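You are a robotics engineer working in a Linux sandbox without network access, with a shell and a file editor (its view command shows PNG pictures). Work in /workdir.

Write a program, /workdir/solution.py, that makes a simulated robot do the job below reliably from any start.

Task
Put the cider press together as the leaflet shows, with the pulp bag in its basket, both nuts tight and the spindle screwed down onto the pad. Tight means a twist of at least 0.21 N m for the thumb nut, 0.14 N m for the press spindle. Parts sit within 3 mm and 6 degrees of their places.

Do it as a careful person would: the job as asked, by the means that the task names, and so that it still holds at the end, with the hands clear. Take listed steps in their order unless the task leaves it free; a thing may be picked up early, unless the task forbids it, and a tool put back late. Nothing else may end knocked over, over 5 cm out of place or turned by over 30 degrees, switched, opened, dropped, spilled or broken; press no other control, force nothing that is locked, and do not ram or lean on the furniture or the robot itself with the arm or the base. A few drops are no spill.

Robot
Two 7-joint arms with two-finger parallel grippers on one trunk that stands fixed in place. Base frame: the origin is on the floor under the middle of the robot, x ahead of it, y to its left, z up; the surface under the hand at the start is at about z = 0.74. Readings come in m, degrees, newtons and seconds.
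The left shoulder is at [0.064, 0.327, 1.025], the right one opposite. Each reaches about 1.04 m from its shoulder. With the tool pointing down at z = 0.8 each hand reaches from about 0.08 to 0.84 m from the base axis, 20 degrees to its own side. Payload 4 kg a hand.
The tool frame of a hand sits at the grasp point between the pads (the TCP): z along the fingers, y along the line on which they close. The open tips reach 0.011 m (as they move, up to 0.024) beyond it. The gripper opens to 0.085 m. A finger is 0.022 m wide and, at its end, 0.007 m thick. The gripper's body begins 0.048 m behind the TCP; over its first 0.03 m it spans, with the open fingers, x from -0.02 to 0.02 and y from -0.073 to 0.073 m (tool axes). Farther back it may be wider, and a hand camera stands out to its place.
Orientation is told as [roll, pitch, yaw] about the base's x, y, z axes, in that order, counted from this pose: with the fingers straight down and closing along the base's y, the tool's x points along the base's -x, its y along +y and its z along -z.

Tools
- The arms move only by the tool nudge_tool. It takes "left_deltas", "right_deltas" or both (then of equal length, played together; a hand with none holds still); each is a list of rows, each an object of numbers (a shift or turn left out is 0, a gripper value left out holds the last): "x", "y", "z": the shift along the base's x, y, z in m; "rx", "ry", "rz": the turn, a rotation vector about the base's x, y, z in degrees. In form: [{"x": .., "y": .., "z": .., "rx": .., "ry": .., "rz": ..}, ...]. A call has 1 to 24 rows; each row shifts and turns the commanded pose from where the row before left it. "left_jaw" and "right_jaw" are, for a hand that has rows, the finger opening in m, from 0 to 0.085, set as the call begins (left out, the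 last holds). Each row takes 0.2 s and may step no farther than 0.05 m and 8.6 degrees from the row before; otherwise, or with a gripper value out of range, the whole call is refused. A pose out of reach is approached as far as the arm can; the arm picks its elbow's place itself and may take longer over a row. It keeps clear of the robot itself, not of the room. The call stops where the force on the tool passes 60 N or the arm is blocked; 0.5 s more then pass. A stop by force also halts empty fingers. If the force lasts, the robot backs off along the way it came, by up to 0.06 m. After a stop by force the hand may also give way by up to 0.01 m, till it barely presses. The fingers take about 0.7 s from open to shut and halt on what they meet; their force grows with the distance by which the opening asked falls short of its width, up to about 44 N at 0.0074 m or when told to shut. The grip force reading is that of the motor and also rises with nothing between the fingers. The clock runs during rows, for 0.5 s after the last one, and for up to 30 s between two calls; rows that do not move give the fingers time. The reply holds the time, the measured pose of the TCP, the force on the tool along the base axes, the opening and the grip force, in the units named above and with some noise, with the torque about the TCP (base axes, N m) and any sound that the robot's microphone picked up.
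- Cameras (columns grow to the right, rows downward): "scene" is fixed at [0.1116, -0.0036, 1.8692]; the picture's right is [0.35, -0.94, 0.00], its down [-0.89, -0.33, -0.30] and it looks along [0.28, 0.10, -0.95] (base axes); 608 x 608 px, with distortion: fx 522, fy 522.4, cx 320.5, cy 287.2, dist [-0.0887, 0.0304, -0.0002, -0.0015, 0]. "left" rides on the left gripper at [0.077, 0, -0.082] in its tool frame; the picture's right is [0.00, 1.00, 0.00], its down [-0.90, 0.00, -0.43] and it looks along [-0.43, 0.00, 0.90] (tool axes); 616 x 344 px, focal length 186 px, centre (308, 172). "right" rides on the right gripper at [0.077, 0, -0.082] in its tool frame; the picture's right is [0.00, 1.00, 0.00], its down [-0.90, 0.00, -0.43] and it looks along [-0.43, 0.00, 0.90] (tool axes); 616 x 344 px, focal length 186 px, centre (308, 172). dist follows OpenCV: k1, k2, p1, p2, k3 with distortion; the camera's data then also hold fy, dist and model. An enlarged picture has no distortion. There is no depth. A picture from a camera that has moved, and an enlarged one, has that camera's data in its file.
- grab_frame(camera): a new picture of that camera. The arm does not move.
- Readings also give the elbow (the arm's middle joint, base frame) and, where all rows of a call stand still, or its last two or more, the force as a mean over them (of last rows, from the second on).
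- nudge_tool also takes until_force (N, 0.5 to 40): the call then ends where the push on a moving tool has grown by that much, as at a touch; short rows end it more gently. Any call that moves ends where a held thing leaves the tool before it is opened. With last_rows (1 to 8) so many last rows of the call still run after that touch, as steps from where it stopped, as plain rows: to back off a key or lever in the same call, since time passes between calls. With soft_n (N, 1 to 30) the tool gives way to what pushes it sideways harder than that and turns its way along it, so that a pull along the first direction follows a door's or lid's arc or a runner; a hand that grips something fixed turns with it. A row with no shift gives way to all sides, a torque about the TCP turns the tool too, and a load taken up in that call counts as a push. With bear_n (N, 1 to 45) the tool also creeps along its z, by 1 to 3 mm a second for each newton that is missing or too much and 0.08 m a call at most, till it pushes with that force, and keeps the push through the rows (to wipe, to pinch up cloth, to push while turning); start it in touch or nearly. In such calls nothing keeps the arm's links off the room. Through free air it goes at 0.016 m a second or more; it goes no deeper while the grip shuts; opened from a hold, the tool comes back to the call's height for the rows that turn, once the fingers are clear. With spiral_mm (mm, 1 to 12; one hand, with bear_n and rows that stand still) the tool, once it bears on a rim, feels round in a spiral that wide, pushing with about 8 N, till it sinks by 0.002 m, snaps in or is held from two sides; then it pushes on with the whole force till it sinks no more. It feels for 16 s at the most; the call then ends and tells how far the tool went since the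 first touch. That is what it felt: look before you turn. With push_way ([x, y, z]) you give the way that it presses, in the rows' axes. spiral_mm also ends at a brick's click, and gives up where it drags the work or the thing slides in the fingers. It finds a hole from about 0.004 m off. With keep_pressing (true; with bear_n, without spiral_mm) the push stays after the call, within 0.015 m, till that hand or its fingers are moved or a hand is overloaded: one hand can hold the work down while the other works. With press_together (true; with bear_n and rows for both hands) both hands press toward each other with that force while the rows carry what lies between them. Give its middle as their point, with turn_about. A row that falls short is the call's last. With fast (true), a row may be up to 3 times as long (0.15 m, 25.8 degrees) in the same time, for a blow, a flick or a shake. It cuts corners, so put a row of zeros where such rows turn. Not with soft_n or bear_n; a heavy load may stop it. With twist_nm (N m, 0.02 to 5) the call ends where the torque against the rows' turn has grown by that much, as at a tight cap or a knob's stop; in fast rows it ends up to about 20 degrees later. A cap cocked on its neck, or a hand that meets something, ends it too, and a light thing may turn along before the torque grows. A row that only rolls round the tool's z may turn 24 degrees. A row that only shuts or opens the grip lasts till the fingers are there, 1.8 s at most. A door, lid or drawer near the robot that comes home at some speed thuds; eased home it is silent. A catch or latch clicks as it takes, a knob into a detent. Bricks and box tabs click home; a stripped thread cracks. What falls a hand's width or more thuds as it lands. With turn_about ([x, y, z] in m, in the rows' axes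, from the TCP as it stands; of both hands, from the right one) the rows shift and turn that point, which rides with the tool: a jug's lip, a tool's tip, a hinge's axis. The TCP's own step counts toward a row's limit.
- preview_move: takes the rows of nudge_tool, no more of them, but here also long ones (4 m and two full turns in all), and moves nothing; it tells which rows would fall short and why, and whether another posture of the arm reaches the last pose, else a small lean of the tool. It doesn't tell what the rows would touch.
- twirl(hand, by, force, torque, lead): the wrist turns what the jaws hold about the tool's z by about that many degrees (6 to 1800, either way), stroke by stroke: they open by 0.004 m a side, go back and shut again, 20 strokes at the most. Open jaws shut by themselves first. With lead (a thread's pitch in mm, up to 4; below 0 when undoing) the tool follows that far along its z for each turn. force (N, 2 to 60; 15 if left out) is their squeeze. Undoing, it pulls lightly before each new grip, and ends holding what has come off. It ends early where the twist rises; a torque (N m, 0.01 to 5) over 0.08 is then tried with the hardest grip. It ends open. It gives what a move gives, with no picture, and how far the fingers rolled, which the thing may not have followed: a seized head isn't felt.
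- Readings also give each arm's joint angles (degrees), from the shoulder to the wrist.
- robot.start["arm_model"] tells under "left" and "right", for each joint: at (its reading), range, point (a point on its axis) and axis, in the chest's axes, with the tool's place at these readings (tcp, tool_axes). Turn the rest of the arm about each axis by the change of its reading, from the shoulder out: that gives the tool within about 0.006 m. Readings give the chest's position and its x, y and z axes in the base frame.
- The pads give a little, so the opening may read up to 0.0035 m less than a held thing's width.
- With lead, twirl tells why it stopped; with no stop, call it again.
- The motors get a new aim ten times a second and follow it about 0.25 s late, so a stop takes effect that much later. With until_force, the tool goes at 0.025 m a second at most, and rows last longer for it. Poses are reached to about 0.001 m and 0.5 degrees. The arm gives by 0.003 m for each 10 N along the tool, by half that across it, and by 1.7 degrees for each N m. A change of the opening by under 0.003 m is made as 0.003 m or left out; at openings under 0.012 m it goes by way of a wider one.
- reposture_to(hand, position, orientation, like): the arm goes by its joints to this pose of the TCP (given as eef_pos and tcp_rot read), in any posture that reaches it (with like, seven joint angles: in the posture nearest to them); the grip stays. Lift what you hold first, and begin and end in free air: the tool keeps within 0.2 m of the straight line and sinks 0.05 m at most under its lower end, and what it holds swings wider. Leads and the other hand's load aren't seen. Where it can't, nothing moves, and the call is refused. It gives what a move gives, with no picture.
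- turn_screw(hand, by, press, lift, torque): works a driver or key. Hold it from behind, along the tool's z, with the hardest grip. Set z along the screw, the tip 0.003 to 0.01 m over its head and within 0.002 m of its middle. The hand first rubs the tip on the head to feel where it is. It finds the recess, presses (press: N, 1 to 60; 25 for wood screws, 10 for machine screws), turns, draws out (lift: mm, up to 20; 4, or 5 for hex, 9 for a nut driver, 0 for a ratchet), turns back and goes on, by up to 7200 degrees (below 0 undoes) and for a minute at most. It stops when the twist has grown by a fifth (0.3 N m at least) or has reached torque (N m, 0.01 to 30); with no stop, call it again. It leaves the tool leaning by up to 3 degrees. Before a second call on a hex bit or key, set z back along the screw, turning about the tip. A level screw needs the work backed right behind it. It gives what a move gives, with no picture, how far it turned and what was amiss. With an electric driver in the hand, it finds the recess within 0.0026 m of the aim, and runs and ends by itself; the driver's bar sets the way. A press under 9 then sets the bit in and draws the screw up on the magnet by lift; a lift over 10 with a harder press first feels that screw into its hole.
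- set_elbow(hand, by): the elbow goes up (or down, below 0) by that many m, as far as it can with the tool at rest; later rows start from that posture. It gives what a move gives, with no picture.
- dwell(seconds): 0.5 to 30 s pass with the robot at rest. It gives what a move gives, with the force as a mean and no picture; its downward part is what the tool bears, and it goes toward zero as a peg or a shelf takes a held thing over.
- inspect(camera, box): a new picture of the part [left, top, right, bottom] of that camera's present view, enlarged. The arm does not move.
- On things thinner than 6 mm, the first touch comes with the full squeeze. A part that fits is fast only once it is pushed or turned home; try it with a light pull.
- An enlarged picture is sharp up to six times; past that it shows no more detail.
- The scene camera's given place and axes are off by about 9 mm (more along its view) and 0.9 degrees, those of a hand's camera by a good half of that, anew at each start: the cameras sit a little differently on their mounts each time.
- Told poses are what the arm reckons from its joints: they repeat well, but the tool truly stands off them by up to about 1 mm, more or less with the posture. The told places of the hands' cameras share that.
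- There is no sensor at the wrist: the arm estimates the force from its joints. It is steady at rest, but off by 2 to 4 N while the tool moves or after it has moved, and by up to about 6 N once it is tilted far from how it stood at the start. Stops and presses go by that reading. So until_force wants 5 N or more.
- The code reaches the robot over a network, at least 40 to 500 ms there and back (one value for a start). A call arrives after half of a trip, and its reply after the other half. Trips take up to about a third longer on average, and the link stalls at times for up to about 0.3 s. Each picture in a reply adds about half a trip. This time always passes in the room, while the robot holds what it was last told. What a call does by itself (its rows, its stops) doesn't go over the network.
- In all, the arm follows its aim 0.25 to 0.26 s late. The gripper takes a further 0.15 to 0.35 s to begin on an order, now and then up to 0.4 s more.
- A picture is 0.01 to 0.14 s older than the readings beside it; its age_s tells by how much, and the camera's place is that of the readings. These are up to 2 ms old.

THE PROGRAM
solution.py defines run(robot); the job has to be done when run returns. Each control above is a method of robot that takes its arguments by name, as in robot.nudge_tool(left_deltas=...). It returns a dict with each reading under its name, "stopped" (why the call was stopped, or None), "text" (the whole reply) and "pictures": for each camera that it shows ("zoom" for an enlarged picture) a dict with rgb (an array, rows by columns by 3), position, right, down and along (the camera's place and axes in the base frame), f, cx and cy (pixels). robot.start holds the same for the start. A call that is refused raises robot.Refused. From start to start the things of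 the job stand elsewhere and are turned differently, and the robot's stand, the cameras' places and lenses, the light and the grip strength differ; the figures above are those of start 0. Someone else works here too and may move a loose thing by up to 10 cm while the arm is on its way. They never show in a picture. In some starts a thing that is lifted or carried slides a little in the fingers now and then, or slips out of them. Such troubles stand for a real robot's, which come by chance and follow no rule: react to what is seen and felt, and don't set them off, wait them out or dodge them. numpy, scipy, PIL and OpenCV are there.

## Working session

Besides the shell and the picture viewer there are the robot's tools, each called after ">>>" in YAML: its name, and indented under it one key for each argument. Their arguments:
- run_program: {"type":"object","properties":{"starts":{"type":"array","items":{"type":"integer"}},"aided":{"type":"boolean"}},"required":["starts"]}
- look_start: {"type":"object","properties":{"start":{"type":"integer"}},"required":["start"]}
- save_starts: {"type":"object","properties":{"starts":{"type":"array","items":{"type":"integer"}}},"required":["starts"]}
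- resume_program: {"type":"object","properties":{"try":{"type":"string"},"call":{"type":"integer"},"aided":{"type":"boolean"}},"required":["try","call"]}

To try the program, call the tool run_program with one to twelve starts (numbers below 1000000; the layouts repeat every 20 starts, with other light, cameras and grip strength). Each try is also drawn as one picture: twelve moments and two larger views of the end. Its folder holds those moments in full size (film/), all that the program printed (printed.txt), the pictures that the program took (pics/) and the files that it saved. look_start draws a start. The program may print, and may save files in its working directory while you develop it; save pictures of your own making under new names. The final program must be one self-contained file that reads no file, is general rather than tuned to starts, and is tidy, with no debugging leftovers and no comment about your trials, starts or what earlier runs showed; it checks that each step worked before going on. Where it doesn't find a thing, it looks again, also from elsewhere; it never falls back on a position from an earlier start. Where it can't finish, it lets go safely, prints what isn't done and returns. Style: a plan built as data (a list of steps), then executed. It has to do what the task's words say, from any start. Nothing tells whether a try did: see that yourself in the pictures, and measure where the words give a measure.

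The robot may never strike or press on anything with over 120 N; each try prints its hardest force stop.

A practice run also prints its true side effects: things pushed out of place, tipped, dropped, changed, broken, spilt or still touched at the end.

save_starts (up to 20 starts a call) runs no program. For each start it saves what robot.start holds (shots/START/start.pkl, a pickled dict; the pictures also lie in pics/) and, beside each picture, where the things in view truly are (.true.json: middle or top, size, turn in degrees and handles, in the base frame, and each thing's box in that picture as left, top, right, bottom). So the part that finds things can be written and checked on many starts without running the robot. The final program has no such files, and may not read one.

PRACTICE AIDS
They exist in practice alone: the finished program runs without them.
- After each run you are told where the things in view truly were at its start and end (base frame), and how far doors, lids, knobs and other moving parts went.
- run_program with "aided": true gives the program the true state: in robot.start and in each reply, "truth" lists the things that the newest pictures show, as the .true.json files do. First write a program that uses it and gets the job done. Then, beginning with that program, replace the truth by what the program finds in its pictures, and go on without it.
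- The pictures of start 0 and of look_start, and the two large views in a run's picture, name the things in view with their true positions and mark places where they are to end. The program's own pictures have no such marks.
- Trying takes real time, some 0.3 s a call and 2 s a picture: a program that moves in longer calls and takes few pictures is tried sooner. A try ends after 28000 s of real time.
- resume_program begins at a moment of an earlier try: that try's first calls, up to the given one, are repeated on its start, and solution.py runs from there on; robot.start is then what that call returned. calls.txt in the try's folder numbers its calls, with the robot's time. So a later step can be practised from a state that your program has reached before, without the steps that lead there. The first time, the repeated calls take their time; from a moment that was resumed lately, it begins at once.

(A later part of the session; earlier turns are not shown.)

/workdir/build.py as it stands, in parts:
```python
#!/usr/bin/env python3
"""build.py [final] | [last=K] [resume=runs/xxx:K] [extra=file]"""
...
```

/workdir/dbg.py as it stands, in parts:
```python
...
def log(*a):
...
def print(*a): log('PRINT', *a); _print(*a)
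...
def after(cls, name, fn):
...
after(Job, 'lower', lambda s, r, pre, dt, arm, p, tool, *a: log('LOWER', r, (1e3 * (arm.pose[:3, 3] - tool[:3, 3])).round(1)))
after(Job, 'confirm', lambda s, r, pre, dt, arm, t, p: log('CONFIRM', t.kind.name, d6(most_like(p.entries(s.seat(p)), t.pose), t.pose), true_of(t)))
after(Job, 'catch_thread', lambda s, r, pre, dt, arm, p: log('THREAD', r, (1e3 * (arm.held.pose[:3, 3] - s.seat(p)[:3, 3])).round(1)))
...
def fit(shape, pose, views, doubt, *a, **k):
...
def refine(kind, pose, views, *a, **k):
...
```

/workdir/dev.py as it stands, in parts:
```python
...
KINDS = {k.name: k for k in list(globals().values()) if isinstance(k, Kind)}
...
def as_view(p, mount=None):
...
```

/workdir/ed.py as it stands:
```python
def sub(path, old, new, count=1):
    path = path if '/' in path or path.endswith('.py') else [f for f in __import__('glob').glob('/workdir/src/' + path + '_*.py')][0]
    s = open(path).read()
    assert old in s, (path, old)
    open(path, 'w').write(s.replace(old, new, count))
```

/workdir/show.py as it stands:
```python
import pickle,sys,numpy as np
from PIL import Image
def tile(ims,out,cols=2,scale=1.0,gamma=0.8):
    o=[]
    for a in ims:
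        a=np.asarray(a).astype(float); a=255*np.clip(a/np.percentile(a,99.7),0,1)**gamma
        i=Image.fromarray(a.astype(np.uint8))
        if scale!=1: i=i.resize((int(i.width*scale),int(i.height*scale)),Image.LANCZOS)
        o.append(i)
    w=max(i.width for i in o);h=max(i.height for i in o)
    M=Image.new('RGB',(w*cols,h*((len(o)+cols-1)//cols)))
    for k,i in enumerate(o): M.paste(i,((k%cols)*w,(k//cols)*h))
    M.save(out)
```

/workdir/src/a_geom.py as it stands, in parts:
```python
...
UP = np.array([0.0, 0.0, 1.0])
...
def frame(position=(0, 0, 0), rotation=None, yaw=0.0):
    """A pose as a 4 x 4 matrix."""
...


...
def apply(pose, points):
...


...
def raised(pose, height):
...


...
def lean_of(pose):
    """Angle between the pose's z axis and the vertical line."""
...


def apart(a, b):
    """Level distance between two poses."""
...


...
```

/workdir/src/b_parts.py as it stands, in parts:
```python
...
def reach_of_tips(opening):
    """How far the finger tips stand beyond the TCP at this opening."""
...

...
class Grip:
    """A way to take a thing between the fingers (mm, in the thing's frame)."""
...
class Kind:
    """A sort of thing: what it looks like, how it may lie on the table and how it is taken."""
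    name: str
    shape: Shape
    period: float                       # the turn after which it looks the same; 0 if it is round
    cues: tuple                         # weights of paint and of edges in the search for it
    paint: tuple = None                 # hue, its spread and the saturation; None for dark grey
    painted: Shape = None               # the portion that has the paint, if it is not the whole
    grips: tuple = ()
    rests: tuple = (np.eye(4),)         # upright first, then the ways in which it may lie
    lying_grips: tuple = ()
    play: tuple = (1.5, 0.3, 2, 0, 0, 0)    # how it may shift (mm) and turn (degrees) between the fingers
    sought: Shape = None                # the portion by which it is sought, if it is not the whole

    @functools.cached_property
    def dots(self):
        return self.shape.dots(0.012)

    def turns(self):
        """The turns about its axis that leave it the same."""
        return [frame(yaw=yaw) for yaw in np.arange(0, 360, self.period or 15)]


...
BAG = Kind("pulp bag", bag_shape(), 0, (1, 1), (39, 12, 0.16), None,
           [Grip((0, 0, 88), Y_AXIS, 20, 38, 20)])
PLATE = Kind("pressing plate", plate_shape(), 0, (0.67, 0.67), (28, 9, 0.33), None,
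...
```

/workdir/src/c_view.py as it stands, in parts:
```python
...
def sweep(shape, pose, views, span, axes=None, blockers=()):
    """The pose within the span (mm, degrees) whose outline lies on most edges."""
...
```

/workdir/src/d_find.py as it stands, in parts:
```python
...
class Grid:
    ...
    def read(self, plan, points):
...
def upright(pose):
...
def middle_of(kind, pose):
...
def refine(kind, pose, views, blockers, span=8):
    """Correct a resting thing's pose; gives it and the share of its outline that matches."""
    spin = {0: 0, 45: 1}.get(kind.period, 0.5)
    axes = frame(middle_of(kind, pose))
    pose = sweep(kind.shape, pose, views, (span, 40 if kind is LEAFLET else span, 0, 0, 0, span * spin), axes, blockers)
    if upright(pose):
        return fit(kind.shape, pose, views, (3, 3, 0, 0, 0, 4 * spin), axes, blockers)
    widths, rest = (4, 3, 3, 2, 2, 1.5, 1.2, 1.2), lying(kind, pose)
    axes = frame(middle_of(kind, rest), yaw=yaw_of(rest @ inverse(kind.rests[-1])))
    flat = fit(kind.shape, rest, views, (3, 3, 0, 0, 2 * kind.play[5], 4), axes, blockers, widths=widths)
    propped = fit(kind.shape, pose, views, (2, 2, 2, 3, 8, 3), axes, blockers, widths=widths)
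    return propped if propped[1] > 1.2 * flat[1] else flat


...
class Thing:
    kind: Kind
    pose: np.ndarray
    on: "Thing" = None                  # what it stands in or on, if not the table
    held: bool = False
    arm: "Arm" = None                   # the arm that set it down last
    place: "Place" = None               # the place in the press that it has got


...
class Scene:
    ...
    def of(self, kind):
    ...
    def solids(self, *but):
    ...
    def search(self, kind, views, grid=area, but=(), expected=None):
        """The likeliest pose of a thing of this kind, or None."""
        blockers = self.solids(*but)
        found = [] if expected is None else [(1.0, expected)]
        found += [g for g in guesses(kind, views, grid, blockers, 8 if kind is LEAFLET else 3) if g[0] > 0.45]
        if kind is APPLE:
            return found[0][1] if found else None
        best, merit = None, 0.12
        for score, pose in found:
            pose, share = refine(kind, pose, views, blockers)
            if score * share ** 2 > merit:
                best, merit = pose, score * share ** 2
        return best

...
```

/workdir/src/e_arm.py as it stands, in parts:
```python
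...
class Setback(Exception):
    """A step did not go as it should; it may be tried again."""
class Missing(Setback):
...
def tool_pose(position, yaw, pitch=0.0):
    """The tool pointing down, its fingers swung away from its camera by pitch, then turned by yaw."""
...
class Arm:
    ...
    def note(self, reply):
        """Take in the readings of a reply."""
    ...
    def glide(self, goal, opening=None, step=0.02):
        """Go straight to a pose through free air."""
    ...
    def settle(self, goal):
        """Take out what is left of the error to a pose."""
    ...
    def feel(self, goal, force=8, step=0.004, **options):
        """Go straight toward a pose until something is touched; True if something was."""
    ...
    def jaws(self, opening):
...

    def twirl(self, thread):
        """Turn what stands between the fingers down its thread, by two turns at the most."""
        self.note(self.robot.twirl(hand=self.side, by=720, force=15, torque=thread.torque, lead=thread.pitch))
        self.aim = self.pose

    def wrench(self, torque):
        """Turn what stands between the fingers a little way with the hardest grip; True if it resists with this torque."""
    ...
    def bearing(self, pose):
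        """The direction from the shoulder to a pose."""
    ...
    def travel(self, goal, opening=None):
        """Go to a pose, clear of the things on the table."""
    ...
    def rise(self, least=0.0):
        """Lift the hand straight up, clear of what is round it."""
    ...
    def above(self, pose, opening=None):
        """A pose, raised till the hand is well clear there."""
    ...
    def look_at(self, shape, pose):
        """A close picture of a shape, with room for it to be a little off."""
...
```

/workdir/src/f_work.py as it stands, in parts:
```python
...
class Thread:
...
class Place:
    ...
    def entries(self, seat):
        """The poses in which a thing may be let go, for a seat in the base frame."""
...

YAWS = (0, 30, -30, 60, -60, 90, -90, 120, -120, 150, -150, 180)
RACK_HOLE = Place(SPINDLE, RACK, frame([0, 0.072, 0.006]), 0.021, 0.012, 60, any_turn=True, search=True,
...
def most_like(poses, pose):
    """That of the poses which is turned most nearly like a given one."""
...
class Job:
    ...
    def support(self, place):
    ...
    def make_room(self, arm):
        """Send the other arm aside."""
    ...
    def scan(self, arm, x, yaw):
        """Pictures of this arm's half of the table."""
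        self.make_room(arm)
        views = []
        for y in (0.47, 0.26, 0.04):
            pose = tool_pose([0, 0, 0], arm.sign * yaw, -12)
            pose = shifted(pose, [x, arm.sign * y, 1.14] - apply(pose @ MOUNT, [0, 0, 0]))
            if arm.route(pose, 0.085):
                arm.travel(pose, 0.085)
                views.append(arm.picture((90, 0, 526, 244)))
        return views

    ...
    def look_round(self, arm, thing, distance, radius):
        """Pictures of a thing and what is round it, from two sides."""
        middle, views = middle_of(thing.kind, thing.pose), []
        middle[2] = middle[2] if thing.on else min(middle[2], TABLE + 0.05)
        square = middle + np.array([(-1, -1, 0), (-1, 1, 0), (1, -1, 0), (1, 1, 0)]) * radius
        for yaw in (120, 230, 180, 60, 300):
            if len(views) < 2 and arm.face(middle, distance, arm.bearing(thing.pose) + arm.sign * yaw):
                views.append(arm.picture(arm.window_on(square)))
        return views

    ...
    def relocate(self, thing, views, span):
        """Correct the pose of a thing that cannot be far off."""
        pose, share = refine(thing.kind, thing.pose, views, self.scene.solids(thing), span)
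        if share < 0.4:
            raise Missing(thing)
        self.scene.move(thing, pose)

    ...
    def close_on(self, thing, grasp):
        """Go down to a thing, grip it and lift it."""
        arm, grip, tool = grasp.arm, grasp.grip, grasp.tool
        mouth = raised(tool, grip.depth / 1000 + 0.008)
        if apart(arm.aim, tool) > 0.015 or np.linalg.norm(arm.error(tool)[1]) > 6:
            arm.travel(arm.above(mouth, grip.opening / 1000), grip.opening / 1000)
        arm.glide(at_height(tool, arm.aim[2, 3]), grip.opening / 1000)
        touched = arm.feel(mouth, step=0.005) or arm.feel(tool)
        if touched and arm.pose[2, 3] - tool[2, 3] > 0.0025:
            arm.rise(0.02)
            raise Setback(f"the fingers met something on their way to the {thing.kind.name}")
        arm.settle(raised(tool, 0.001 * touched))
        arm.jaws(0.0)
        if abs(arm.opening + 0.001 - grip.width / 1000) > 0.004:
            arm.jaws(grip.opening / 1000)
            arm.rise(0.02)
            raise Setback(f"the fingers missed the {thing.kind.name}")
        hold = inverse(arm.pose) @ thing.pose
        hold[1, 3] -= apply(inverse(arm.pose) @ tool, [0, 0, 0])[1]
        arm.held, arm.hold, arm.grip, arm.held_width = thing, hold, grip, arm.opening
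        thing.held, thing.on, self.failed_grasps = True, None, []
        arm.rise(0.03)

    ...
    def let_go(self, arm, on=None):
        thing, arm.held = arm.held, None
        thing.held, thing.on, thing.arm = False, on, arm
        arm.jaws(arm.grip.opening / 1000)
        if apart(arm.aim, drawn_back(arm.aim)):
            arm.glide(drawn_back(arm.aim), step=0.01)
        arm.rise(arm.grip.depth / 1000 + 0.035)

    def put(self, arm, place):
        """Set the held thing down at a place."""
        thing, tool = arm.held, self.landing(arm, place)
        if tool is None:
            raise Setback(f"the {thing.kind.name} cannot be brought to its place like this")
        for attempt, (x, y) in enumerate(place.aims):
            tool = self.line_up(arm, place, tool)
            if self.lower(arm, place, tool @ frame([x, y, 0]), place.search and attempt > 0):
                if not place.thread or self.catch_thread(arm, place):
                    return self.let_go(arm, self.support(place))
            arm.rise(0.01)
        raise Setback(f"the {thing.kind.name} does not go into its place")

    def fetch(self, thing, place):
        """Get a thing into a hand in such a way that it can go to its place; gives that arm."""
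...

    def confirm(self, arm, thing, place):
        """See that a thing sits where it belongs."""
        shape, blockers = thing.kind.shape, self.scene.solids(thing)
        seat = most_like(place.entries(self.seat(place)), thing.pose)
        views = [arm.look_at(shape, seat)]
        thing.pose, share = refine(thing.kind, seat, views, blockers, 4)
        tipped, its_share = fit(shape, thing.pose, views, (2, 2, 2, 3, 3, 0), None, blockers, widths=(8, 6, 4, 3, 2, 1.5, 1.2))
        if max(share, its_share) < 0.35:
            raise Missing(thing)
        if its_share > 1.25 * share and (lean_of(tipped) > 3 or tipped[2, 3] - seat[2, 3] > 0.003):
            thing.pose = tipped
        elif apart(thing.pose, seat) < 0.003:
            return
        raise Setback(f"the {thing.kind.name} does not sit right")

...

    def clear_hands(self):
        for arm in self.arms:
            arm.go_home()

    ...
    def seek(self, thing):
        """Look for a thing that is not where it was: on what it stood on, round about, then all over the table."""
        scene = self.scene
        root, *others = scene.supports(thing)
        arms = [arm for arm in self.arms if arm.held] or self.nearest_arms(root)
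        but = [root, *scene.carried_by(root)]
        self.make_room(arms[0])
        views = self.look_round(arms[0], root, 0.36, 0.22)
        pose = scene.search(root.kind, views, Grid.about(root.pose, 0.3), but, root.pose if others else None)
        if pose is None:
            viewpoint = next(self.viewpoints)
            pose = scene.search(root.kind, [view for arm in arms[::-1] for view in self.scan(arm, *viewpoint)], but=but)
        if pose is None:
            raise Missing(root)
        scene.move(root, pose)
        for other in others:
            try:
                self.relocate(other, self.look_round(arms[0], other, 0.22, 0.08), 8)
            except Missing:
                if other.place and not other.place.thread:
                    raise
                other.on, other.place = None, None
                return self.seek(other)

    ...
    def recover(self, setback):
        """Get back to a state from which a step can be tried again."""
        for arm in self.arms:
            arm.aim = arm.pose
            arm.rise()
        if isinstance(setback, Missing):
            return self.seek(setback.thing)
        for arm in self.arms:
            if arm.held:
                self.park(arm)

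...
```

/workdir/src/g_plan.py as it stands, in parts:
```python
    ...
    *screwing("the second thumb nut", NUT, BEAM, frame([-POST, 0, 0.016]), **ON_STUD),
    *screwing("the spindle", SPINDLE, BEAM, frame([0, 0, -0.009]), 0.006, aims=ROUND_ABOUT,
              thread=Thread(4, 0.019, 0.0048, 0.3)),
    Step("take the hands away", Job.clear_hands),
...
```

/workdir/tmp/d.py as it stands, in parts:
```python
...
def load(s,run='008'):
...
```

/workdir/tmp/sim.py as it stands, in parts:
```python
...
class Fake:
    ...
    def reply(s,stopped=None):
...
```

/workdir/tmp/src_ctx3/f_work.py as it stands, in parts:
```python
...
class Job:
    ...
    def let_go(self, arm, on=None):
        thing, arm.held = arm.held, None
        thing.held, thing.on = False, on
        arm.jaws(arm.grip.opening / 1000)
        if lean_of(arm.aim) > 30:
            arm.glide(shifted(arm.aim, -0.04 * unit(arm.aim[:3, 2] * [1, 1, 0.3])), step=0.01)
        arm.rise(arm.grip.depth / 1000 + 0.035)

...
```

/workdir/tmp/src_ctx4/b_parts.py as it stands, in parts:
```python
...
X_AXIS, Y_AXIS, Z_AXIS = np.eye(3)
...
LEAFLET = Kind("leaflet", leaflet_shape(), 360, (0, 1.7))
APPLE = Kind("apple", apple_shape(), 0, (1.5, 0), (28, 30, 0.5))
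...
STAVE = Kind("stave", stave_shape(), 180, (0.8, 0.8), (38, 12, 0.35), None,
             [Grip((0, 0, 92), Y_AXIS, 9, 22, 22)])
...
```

```bash
cd /workdir && grep -h -B8 "LOCATE spindle" runs/02[45]_*/log.txt | grep -E "refine spindle|LOCATE sp" | awk '/refine/{s=s" "$NF} /LOCATE/{print s, $0; s=""}' | cut -c1-120; cat > tmp/c6.py <<'E'
from dev import *
import re,collections
S=collections.defaultdict(list)
for f in sorted(glob.glob('runs/02[45]_*/log.pkl')):
    D=pickle.load(open(f,'rb'))
    if 1 not in D['snaps']: continue
    sn=D['snaps'][1]; M={'left':sn['arms'][0]['mount'],'right':sn['arms'][1]['mount']}
    V=[as_view(p,M[p['hand']]) for p in D['pics'] if p['n']<=sn['n'] and abs((p['told'])[2,3]-1.14)<0.01]
    T=[(KINDS[t[0]],t[1]) for t in sn['things']]
    for i,(k,P) in enumerate(T):
        if k in (STAVE,APPLE): continue
        bl=[(a.shape,b) for a,b in T[:i]]
        S[k.name].append(round(refine(k,P,V,bl,2)[1],2))
for k,v in S.items(): print(k,sorted(v)[:6])
E
./py tmp/c6.py
```

```text
 0.64 0.64 LOCATE spindle [ 1.   0.2  0.8  0.2 -1.3  1.6]  0.4s
 0.64 0.6 LOCATE spindle [ 5.1  0.   0.9 -0.  -0.9  0.8]  0.5s
 0.56 0.63 0.31 0.33 0.32 LOCATE spindle [ 1.9 -0.7 -0.3  0.1  1.  -8.2]  0.7s
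 0.64 0.63 0.39 LOCATE spindle [ 1.5  0.2  0.4  0.2 -1.1  3.2]  0.5s
 0.69 0.69 LOCATE spindle [ 1.2  0.1  0.   0.   1.6 -9. ]  0.4s
 0.7 0.7 LOCATE spindle [-0.1 -0.1  0.2  0.  -0.4  3. ]  0.4s
 0.66 0.66 LOCATE spindle [ 1.8  0.1  0.9  0.1 -1.1  0.3]  0.5s
 0.67 0.67 0.3 0.3 0.27 LOCATE spindle [-0.7  0.3  0.   0.  -1.5  0.6]  0.8s
 0.61 LOCATE spindle [-0.2 -0.  -0.  -0.  -0.   2.2]  0.8s
 0.64 0.64 LOCATE spindle [ 0.8  0.1  0.7  0.2 -0.7  1.1]  0.5s
 0.68 0.68 0.33 0.37 0.32 LOCATE spindle [-0.4  0.7  0.   0.   0.5 -7.6]  0.6s
 0.65 LOCATE spindle [ 0.8  1.6  0.  -0.   0.  -2.9]  0.7s
 0.77 0.77 LOCATE spindle [ 1.   0.1 -1.5  0.  -0.5  1.6]  0.5s
 0.76 0.77 LOCATE spindle [  0.7   2.8  -0.7  -0.6   2.1 -10.3]  0.5s
 0.82 LOCATE spindle [ 0.2 -0.1 -0.  -0.  -0.  -0.3]  0.8s
 0.77 0.77 0.37 0.3 LOCATE spindle [-0.   0.6  0.   0.   0.   4.1]  0.4s
 0.65 0.66 LOCATE spindle [ 0.8  0.2  1.   0.3 -0.5 -4.3]  0.5s
 0.6 0.6 0.32 0.26 0.3 LOCATE spindle [ 3.4  3.3  0.1 -0.  -1.4  1.2]  0.8s
 0.58 LOCATE spindle [ 0.8  1.4  0.   0.   0.  -0.6]  0.8s
 0.7 0.7 LOCATE spindle [ 0.4  0.1 -0.2  0.  -0.5  2.5]  0.5s
 0.67 0.67 0.33 0.28 0.3 LOCATE spindle [-0.7  0.5  0.2 -0.1  2.1 -7.4]  0.7s
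 0.55 LOCATE spindle [ 0.7  1.5  0.  -0.  -0.   3.4]  0.7s
 0.73 0.73 0.35 LOCATE spindle [ 0.6 -0.4  0.   0.   0.   0.3]  0.4s
press base [0.59, 0.65, 0.65, 0.67, 0.69, 0.7]
leaflet [0.5, 0.5, 0.53, 0.54, 0.55, 0.57]
rack [0.63, 0.64, 0.66, 0.66, 0.66, 0.67]
cross beam [0.74, 0.76, 0.79, 0.79, 0.8, 0.8]
pocket ring [0.6, 0.61, 0.61, 0.64, 0.64, 0.65]
top hoop [0.5, 0.74, 0.76, 0.78, 0.79, 0.79]
pressing plate [0.53, 0.74, 0.75, 0.77, 0.8, 0.81]
pulp bag [0.57, 0.6, 0.62, 0.63, 0.63, 0.65]
thumb nut [0.44, 0.47, 0.64, 0.65, 0.65, 0.66]
pressure pad [0.55, 0.76, 0.77, 0.77, 0.78, 0.79]
spindle [0.66, 0.7, 0.71, 0.71, 0.72, 0.73]
```

```bash
cd /workdir && python3 - <<'E'
import sys; sys.path.insert(0,'/workdir')
from ed import sub
# refine from both starts
sub('d','''    pose = sweep(kind.shape, pose, views, (span, 40 if kind is LEAFLET else span, 0, 0, 0, span * spin), axes, blockers)
    if upright(pose):
        return fit(kind.shape, pose, views, (3, 3, 0, 0, 0, 4 * spin), axes, blockers)
''','''    before = pose
    pose = sweep(kind.shape, pose, views, (span, 40 if kind is LEAFLET else span, 0, 0, 0, span * spin), axes, blockers)
    if upright(pose):
        fits = [fit(kind.shape, start, views, (3, 3, 0, 0, 0, 4 * spin), axes, blockers) for start in (before, pose)]
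        return max(fits, key=lambda found: found[1])
''')
sub('d','''    arm: "Arm" = None                   # the arm that set it down last
''','''    arm: "Arm" = None                   # the arm that held it last
    beds: tuple = ()                    # support and pose of where it was taken from and where it is going
''')
sub('d','''            if score * share ** 2 > merit:
''','''            if score * share ** 2 > merit and (share > kind.sure or not self.surveyed):
''')
sub('b','''    sought: Shape = None                # the portion by which it is sought, if it is not the whole
''','''    sought: Shape = None                # the portion by which it is sought, if it is not the whole
    sure: float = 0.5                   # the share of its outline that has to match in a close view
''')
sub('b','''[Grip((0, 0, 88), Y_AXIS, 20, 38, 20)])''','''[Grip((0, 0, 88), Y_AXIS, 20, 38, 20)], sure=0.4)''')
sub('e','''    def twirl(self, thread):
        """Turn what stands between the fingers down its thread, by two turns at the most."""
        self.note(self.robot.twirl(hand=self.side, by=720, force=15, torque=thread.torque, lead=thread.pitch))
        self.aim = self.pose
''','''    def twirl(self, thread):
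        """Turn what stands between the fingers down its thread, two turns at the most; True if it got tight."""
        self.note(self.robot.twirl(hand=self.side, by=720, force=15, torque=thread.torque, lead=thread.pitch))
        self.aim = self.pose
        return "torque asked for" in (self.reply["stopped"] or "")
''')
sub('f','''        middle, views = middle_of(thing.kind, thing.pose), []
        middle[2]''','''        self.make_room(arm)
        middle, views = middle_of(thing.kind, thing.pose), []
        middle[2]''')
sub('f','''        if share < 0.4:
            raise Missing(thing)''','''        if share < thing.kind.sure:
            raise Missing(thing)''')
sub('f','''            raise Setback(f"the fingers missed the {thing.kind.name}")
''','''            raise Missing(thing)
''')
sub('f','''        thing.held, thing.on, self.failed_grasps = True, None, []
''','''        thing.beds = ((thing.on, thing.pose),)
        thing.held, thing.on, thing.arm, self.failed_grasps = True, None, arm, []
''')
sub('f','''        thing.held, thing.on, thing.arm = False, on, arm
''','''        thing.held, thing.on = False, on
''')
sub('f','''        for attempt, (x, y) in enumerate(place.aims):
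''','''        thing.beds += ((self.support(place), tool @ arm.hold),) * bool(place.on)
        for attempt, (x, y) in enumerate(place.aims):
''')
s=open('src/f_work.py').read()
a=s.index('    def confirm('); b=s.index('    def clear_hands(')
s=s[:a]+'''    def sits(self, thing, place, views):
        """Whether these views show a thing where it belongs."""
        shape, blockers = thing.kind.shape, self.scene.solids(thing)
        seat = most_like(place.entries(self.seat(place)), thing.pose)
        thing.pose, share = refine(thing.kind, seat, views, blockers, 4)
        tipped, its_share = fit(shape, thing.pose, views, (2, 2, 2, 3, 3, 0), None, blockers, widths=WIDE_TO_FINE)
        if max(share, its_share) < 0.35:
            raise Missing(thing)
        if its_share > 1.25 * share and (lean_of(tipped) > 3 or tipped[2, 3] - seat[2, 3] > 0.003):
            thing.pose = tipped
            return False
        return apart(thing.pose, seat) < 0.003

    def touch_top(self, arm, thing, yaw):
        """Feel with shut fingers how high a thing stands."""
        tool = tool_pose(apply(thing.pose, thing.kind.shape.high * UP) + UP * reach_of_tips(0), yaw)
        arm.travel(arm.above(raised(tool, 0.012), 0.0), 0.0)
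        if not arm.feel(raised(tool, -0.012), force=6, step=0.002):
            raise Missing(thing)
        thing.pose = raised(thing.pose, arm.pose[2, 3] - tool[2, 3])
        arm.glide(raised(arm.aim, 0.008))

    # ------------------------------------------------------------ the steps

    def fit_part(self, place):
        """Bring a part to its place, or onto the start of its thread, unless it has fallen into place."""
        loose = [t for t in self.scene.of(place.kind) if t.place is None]
        thing = next((t for t in loose if t.arm), loose[0])
        there = thing.on is self.support(place)
        if not (there and (place.thread or self.sits(thing, place, self.look_round(thing.arm, thing, 0.22, 0.08)))):
            arm = self.fetch(thing, place)
            self.put(arm, place)
            if not (place.thread or self.sits(thing, place, [arm.look_at(thing.kind.shape, thing.pose)])):
                raise Setback(f"the {thing.kind.name} does not sit right")
        thing.place = place

    def tighten(self, place):
        """Run a part down its thread, till it is felt to be down and has twice resisted the twist."""
        if not any(t.place is place for t in self.scene.things):
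            self.fit_part(place)
        thing, thread = next(t for t in self.scene.things if t.place is place), place.thread
        arm, grip, stops = thing.arm, thing.kind.grips[0], 0
        yaw = arm.bearing(thing.pose) + 260
        self.make_room(arm)
        for _ in range(10):
            self.touch_top(arm, thing, yaw)
            height = thing.pose[2, 3] - self.seat(place)[2, 3]
            top = apply(thing.pose, thing.kind.shape.high * UP)
            tool = tool_pose(top + UP * (reach_of_tips(grip.width / 1000) - thread.depth), yaw)
            arm.jaws(grip.opening / 1000)
            if height < -0.0025 or arm.feel(tool):
                break
            arm.settle(tool)
            if height < 0.002 and stops and (arm.wrench(thread.torque) or stops > 1):
                arm.jaws(grip.opening / 1000)
                return arm.rise(0.03)
            stops = stops + 1 if arm.twirl(thread) else 0
            thing.pose = raised(thing.pose, arm.pose[2, 3] - tool[2, 3])
            arm.jaws(grip.opening / 1000)
            arm.glide(raised(arm.aim, thread.depth + 0.012))
        raise Missing(thing)

'''+s[b:]
open('src/f_work.py','w').write(s)
sub('f','''        self.make_room(arms[0])
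        views = self.look_round''','''        views = self.look_round''')
sub('f','''        if isinstance(setback, Missing):
            return self.seek(setback.thing)
''','''        if isinstance(setback, Dropped):
            thing = setback.thing
            thing.on, thing.pose = next((bed for bed in thing.beds if apart(bed[1], thing.pose) < 0.025), (None, thing.pose))
        if isinstance(setback, Missing):
            return self.seek(setback.thing)
''')
sub('f','''YAWS = (''','''WIDE_TO_FINE = (8, 6, 4, 3, 2, 1.5, 1.2)
YAWS = (''')
sub('g','''frame([0, 0, -0.009]), 0.006''','''frame([0, 0, -0.0078]), 0.006''')
sub('g','''Thread(4, 0.019,''','''Thread(4, 0.0178,''')
sub('dbg.py','''after(Job, 'confirm', lambda s, r, pre, dt, arm, t, p: log('CONFIRM', t.kind.name,''','''after(Job, 'sits', lambda s, r, pre, dt, t, p, v: log('CONFIRM', t.kind.name, r,''')
sub('dbg.py','''lambda s, r, pre, dt, arm, t: log('TOUCH\'''','''lambda s, r, pre, dt, arm, t, y: log('TOUCH\'''')
E
grep -n "def recover" -A22 src/f_work.py
```

```text
506:    def recover(self, setback):
507-        """Get back to a state from which a step can be tried again."""
508-        for arm in self.arms:
509-            arm.aim = arm.pose
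510-            arm.rise()
511-        if isinstance(setback, Dropped):
512-            thing = setback.thing
513-            thing.on, thing.pose = next((bed for bed in thing.beds if apart(bed[1], thing.pose) < 0.025), (None, thing.pose))
514-        if isinstance(setback, Missing):
515-            return self.seek(setback.thing)
516-        for arm in self.arms:
517-            if arm.held:
518-                self.park(arm)
519-
520-    def perform(self, step):
521-        """Do a step, trying again after setbacks."""
522-        setback, patience = None, 5.0
523-        while patience > 0:
524-            try:
525-                if setback:
526-                    self.recover(setback)
527-                return step.action(self, *step.details)
528-            except (Setback, self.robot.Refused) as new:
```

```bash
cd /workdir && python3 - <<'E'
import sys; sys.path.insert(0,'/workdir')
from ed import sub
sub('f','''        for arm in self.arms:
            arm.aim = arm.pose
            arm.rise()
        if isinstance(setback, Dropped):
            thing = setback.thing
            thing.on, thing.pose = next((bed for bed in thing.beds if apart(bed[1], thing.pose) < 0.025), (None, thing.pose))
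''','''        if isinstance(setback, Dropped):
            thing = setback.thing
            beds = [bed for bed in thing.beds if apart(bed[1], thing.pose) < 0.025]
            thing.on, thing.pose = beds[0] if beds else (None, thing.pose)
            thing.arm.jaws(thing.arm.grip.opening / 1000)
        for arm in self.arms:
            arm.aim = arm.pose
            arm.rise()
''')
E
./build.py && cat tmp/simall && tmp/simall 0 20 2>&1 | tail -5
```

```text
#!/bin/bash
m=$((($1+$2)/2))
(OMP_NUM_THREADS=1 ./py tmp/sim.py $1 $m > tmp/s1.txt &  OMP_NUM_THREADS=1 ./py tmp/sim.py $m $2 > tmp/s2.txt; wait); cat tmp/s1.txt tmp/s2.txt | grep -c ' ok '; cat tmp/s1.txt tmp/s2.txt | grep -E 'FAIL|: the|: there|\[|Error|[0-9][0-9]s ' | cut -c1-260
    outlines = [(v, v.outline(shape, pose, blockers, 250)) for v in views]
AttributeError: 'NoneType' object has no attribute 'outline'
    if not (place.thread or self.sits(thing, place, [arm.look_at(thing.kind.shape, thing.pose)])):
    outlines = [(v, v.outline(shape, pose, blockers, 250)) for v in views]
AttributeError: 'NoneType' object has no attribute 'outline'
```

```bash
cd /workdir && cat tmp/sim.py | cut -c1-200
```

```text
"""kinematic dry run of the planner on jittered layouts: sim.py SEED0 SEED1"""
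from dev import *
import glob,time,traceback
import builtins
class Fake:
    class Refused(Exception): pass
    def __init__(s,start): s.start=start; s.ev=[]; s.width=None; s.n=0
    def bind(s,job):
        s.job=job; s.A={a.side:a for a in job.arms}; s.q={a.side:a.home_joints.copy() for a in job.arms}; s.cmd={a.side:a.home.copy() for a in job.arms}; s.w={a.side:0.085 for a in job.arms}
        for a in job.arms: a.offset=np.zeros(3); a.note(s.reply()); a.aim=a.pose
    def reply(s,stopped=None):
        r={'stopped':stopped}
        for h in s.q:
            r[h+'_eef_pos']=s.cmd[h][:3,3].copy(); r[h+'_tcp_rot']=Rotation.from_matrix(s.cmd[h][:3,:3]@TOOL_DOWN).as_euler('xyz',degrees=True); r[h+'_joint angles']=s.q[h]; r[h+'_gripper_width']=s.w[
        return r
    def nudge_tool(s,**k):
        h='left' if 'left_deltas' in k else 'right'; a=s.A[h]; L=a.linkage; s.n+=1
        if h+'_jaw' in k: s.w[h]=max(k[h+'_jaw'],s.width or 0) if k[h+'_jaw']==0 else k[h+'_jaw']
        assert 1<=len(k[h+'_deltas'])<=24
        for r in k[h+'_deltas']:
            d=np.array([r['x'],r['y'],r['z']]); v=np.array([r['rx'],r['ry'],r['rz']])
            assert np.linalg.norm(d)<=0.05 and np.linalg.norm(v)<=8.6,(d,v)
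            p=frame(s.cmd[h][:3,3]+d,turn(v)@s.cmd[h][:3,:3]); q=L.solve(p,s.q[h])
            if q is None or (abs(q)>L.limits[:,1]+2).any() or q[3]<4: s.ev.append(f'short {h} {None if q is None else q.round()}'); continue
            s.cmd[h],s.q[h]=p,q
            room=s.job.scene.room(*s.skip); g=room.gap(room.tight,p,hand_dots(round(s.w[h],3))[1])
            if g<0: s.ev.append(f'hit {g:.3f} {p[:3,3].round(3)} {[f.name for f in traceback.extract_stack()][-6:-2]}')
        return s.reply()
    skip=()
    def reposture_to(s,hand,position,orientation,like):
        s.q[hand]=np.array(like); s.cmd[hand]=s.A[hand].home.copy(); return s.reply()
    def twirl(s,**k): return s.reply()
class Dry(Job):
    def locate(s,t,v): pass
    def relocate(s,*a): pass
    def check_hold(s,*a): pass
    def confirm(s,*a): pass
    def look_round(s,arm,thing,*a):
        v=Job.look_round(s,arm,thing,*a)
        if len(v)<2: s.robot.ev.append(f'views {len(v)}')
        return v
    def close_on(s,thing,g):
        s.robot.width=g.grip.width/1000-0.001; s.robot.skip=(thing,); s.log.append(f"{thing.kind.name[-4:]}:{g.arm.side[0]}{round(lean_of(g.tool))}"+('' if g.place.on else 'T')+('R' if g.place is RACK
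        Job.close_on(s,thing,g); s.robot.width=None; s.robot.skip=()
    def line_up(s,arm,place,tool):
        for o in place.stands: arm.travel(arm.above(raised(tool,place.lead+0.015)@frame(o)))
        return tool
    def lower(s,arm,place,tool,search):
        arm.glide(at_height(tool,arm.aim[2,3])); arm.glide(tool); return True
    def catch_thread(s,arm,place):
        n=len(s.robot.ev); th=arm.held; p=th.pose; Job.catch_thread(s,arm,place); th.pose=p; return True
    def let_go(s,arm,on=None):
        s.robot.skip=(arm.held,); Job.let_go(s,arm,on); s.robot.skip=()
    def touch_top(s,arm,thing):
        thing.pose=s.seat(thing.place); s.robot.skip=(thing,)
        try: Job.touch_top(s,arm,thing)
        except Missing: pass
Arm.picture=lambda s,*a: None
Arm.wrench=lambda s,t: s.play([s.aim@frame(yaw=y) for y in range(2,50,2)]) or True
def layouts():
    out={}
    for d in sorted(glob.glob('runs/02[2-9]_start*')+glob.glob('runs/0[3-9]*_start*')):
        try: sn=pickle.load(open(d+'/log.pkl','rb'))['snaps'][1]
        except Exception: continue
        out[int(d.split('start')[1].split('_')[0])%20]=sn
    return out
def jitter(sc,rng,amount):
    for t in list(sc.things):
        if t.on or t.kind in (LEAFLET,APPLE): continue
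        for _ in range(30):
            old=t.pose; c=middle_of(t.kind,old)*[1,1,0]
            spin=rng.uniform(-1,1)*{RACK:20,BEAM:30}.get(t.kind,180)
            new=frame(c+np.r_[rng.uniform(-amount,amount,2),0],yaw=spin)@frame(-c)@old
            if t.kind is SPINDLE: new=frame(middle_of(t.kind,new)*[1,1,0]+UP*TABLE,yaw=rng.uniform(0,360))@t.kind.rests[int(rng.random()<0.7)]
            room=sc.room(t,*sc.carried_by(t)); pts=apply(new,t.kind.dots)
            if (room.grid.read(grown(room.tight,7),pts)<TABLE+0.002).all() and pts[:,0].min()>0.21: sc.move(t,new); break
if __name__=='__main__':
    import os
    if os.path.exists('tmp/lay.pkl'): LAY=pickle.load(open('tmp/lay.pkl','rb'))
    else: LAY=layouts(); pickle.dump(LAY,open('tmp/lay.pkl','wb'))
    for seed in range(int(sys.argv[1]),int(sys.argv[2])):
        rng=np.random.default_rng(seed); key=sorted(LAY)[seed%len(LAY)]; sn=LAY[key]
        rob=Fake(sn['start']); job=Dry(rob); rob.bind(job); sc=job.scene; job.log=[]
        sc.fence=sn['fence']; job.outline=sn['outline']; sc.surveyed=True
        sc.things=[Thing(KINDS[t[0]],t[1]) for t in sn['things']]
        for t,d in zip(sc.things,sn['things']): t.on=None if d[2] is None else sc.things[d[2]]
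        if seed>=len(LAY): jitter(sc,rng,0.05)
        t0=time.time(); res='ok'; notes=[]
        print0=builtins.print; builtins.print=lambda *a: notes.append(' '.join(map(str,a)))
        for k,st in enumerate(PLAN[1:],1):
            n=len(rob.ev)
            try: job.perform(st)
            except Exception as e: res=f'FAIL {k} {e!r}' if isinstance(e,Setback) else traceback.format_exc(); break
            finally:
                if rob.ev[n:]: notes.append(f'[{k}] {len(rob.ev)-n}x {rob.ev[n]}')
        builtins.print=print0
        print(seed,'L',key,res,f'{time.time()-t0:.0f}s',' '.join(x for x in job.log if len(x)>1),'|'.join(dict.fromkeys(notes))[:400],flush=True)
```

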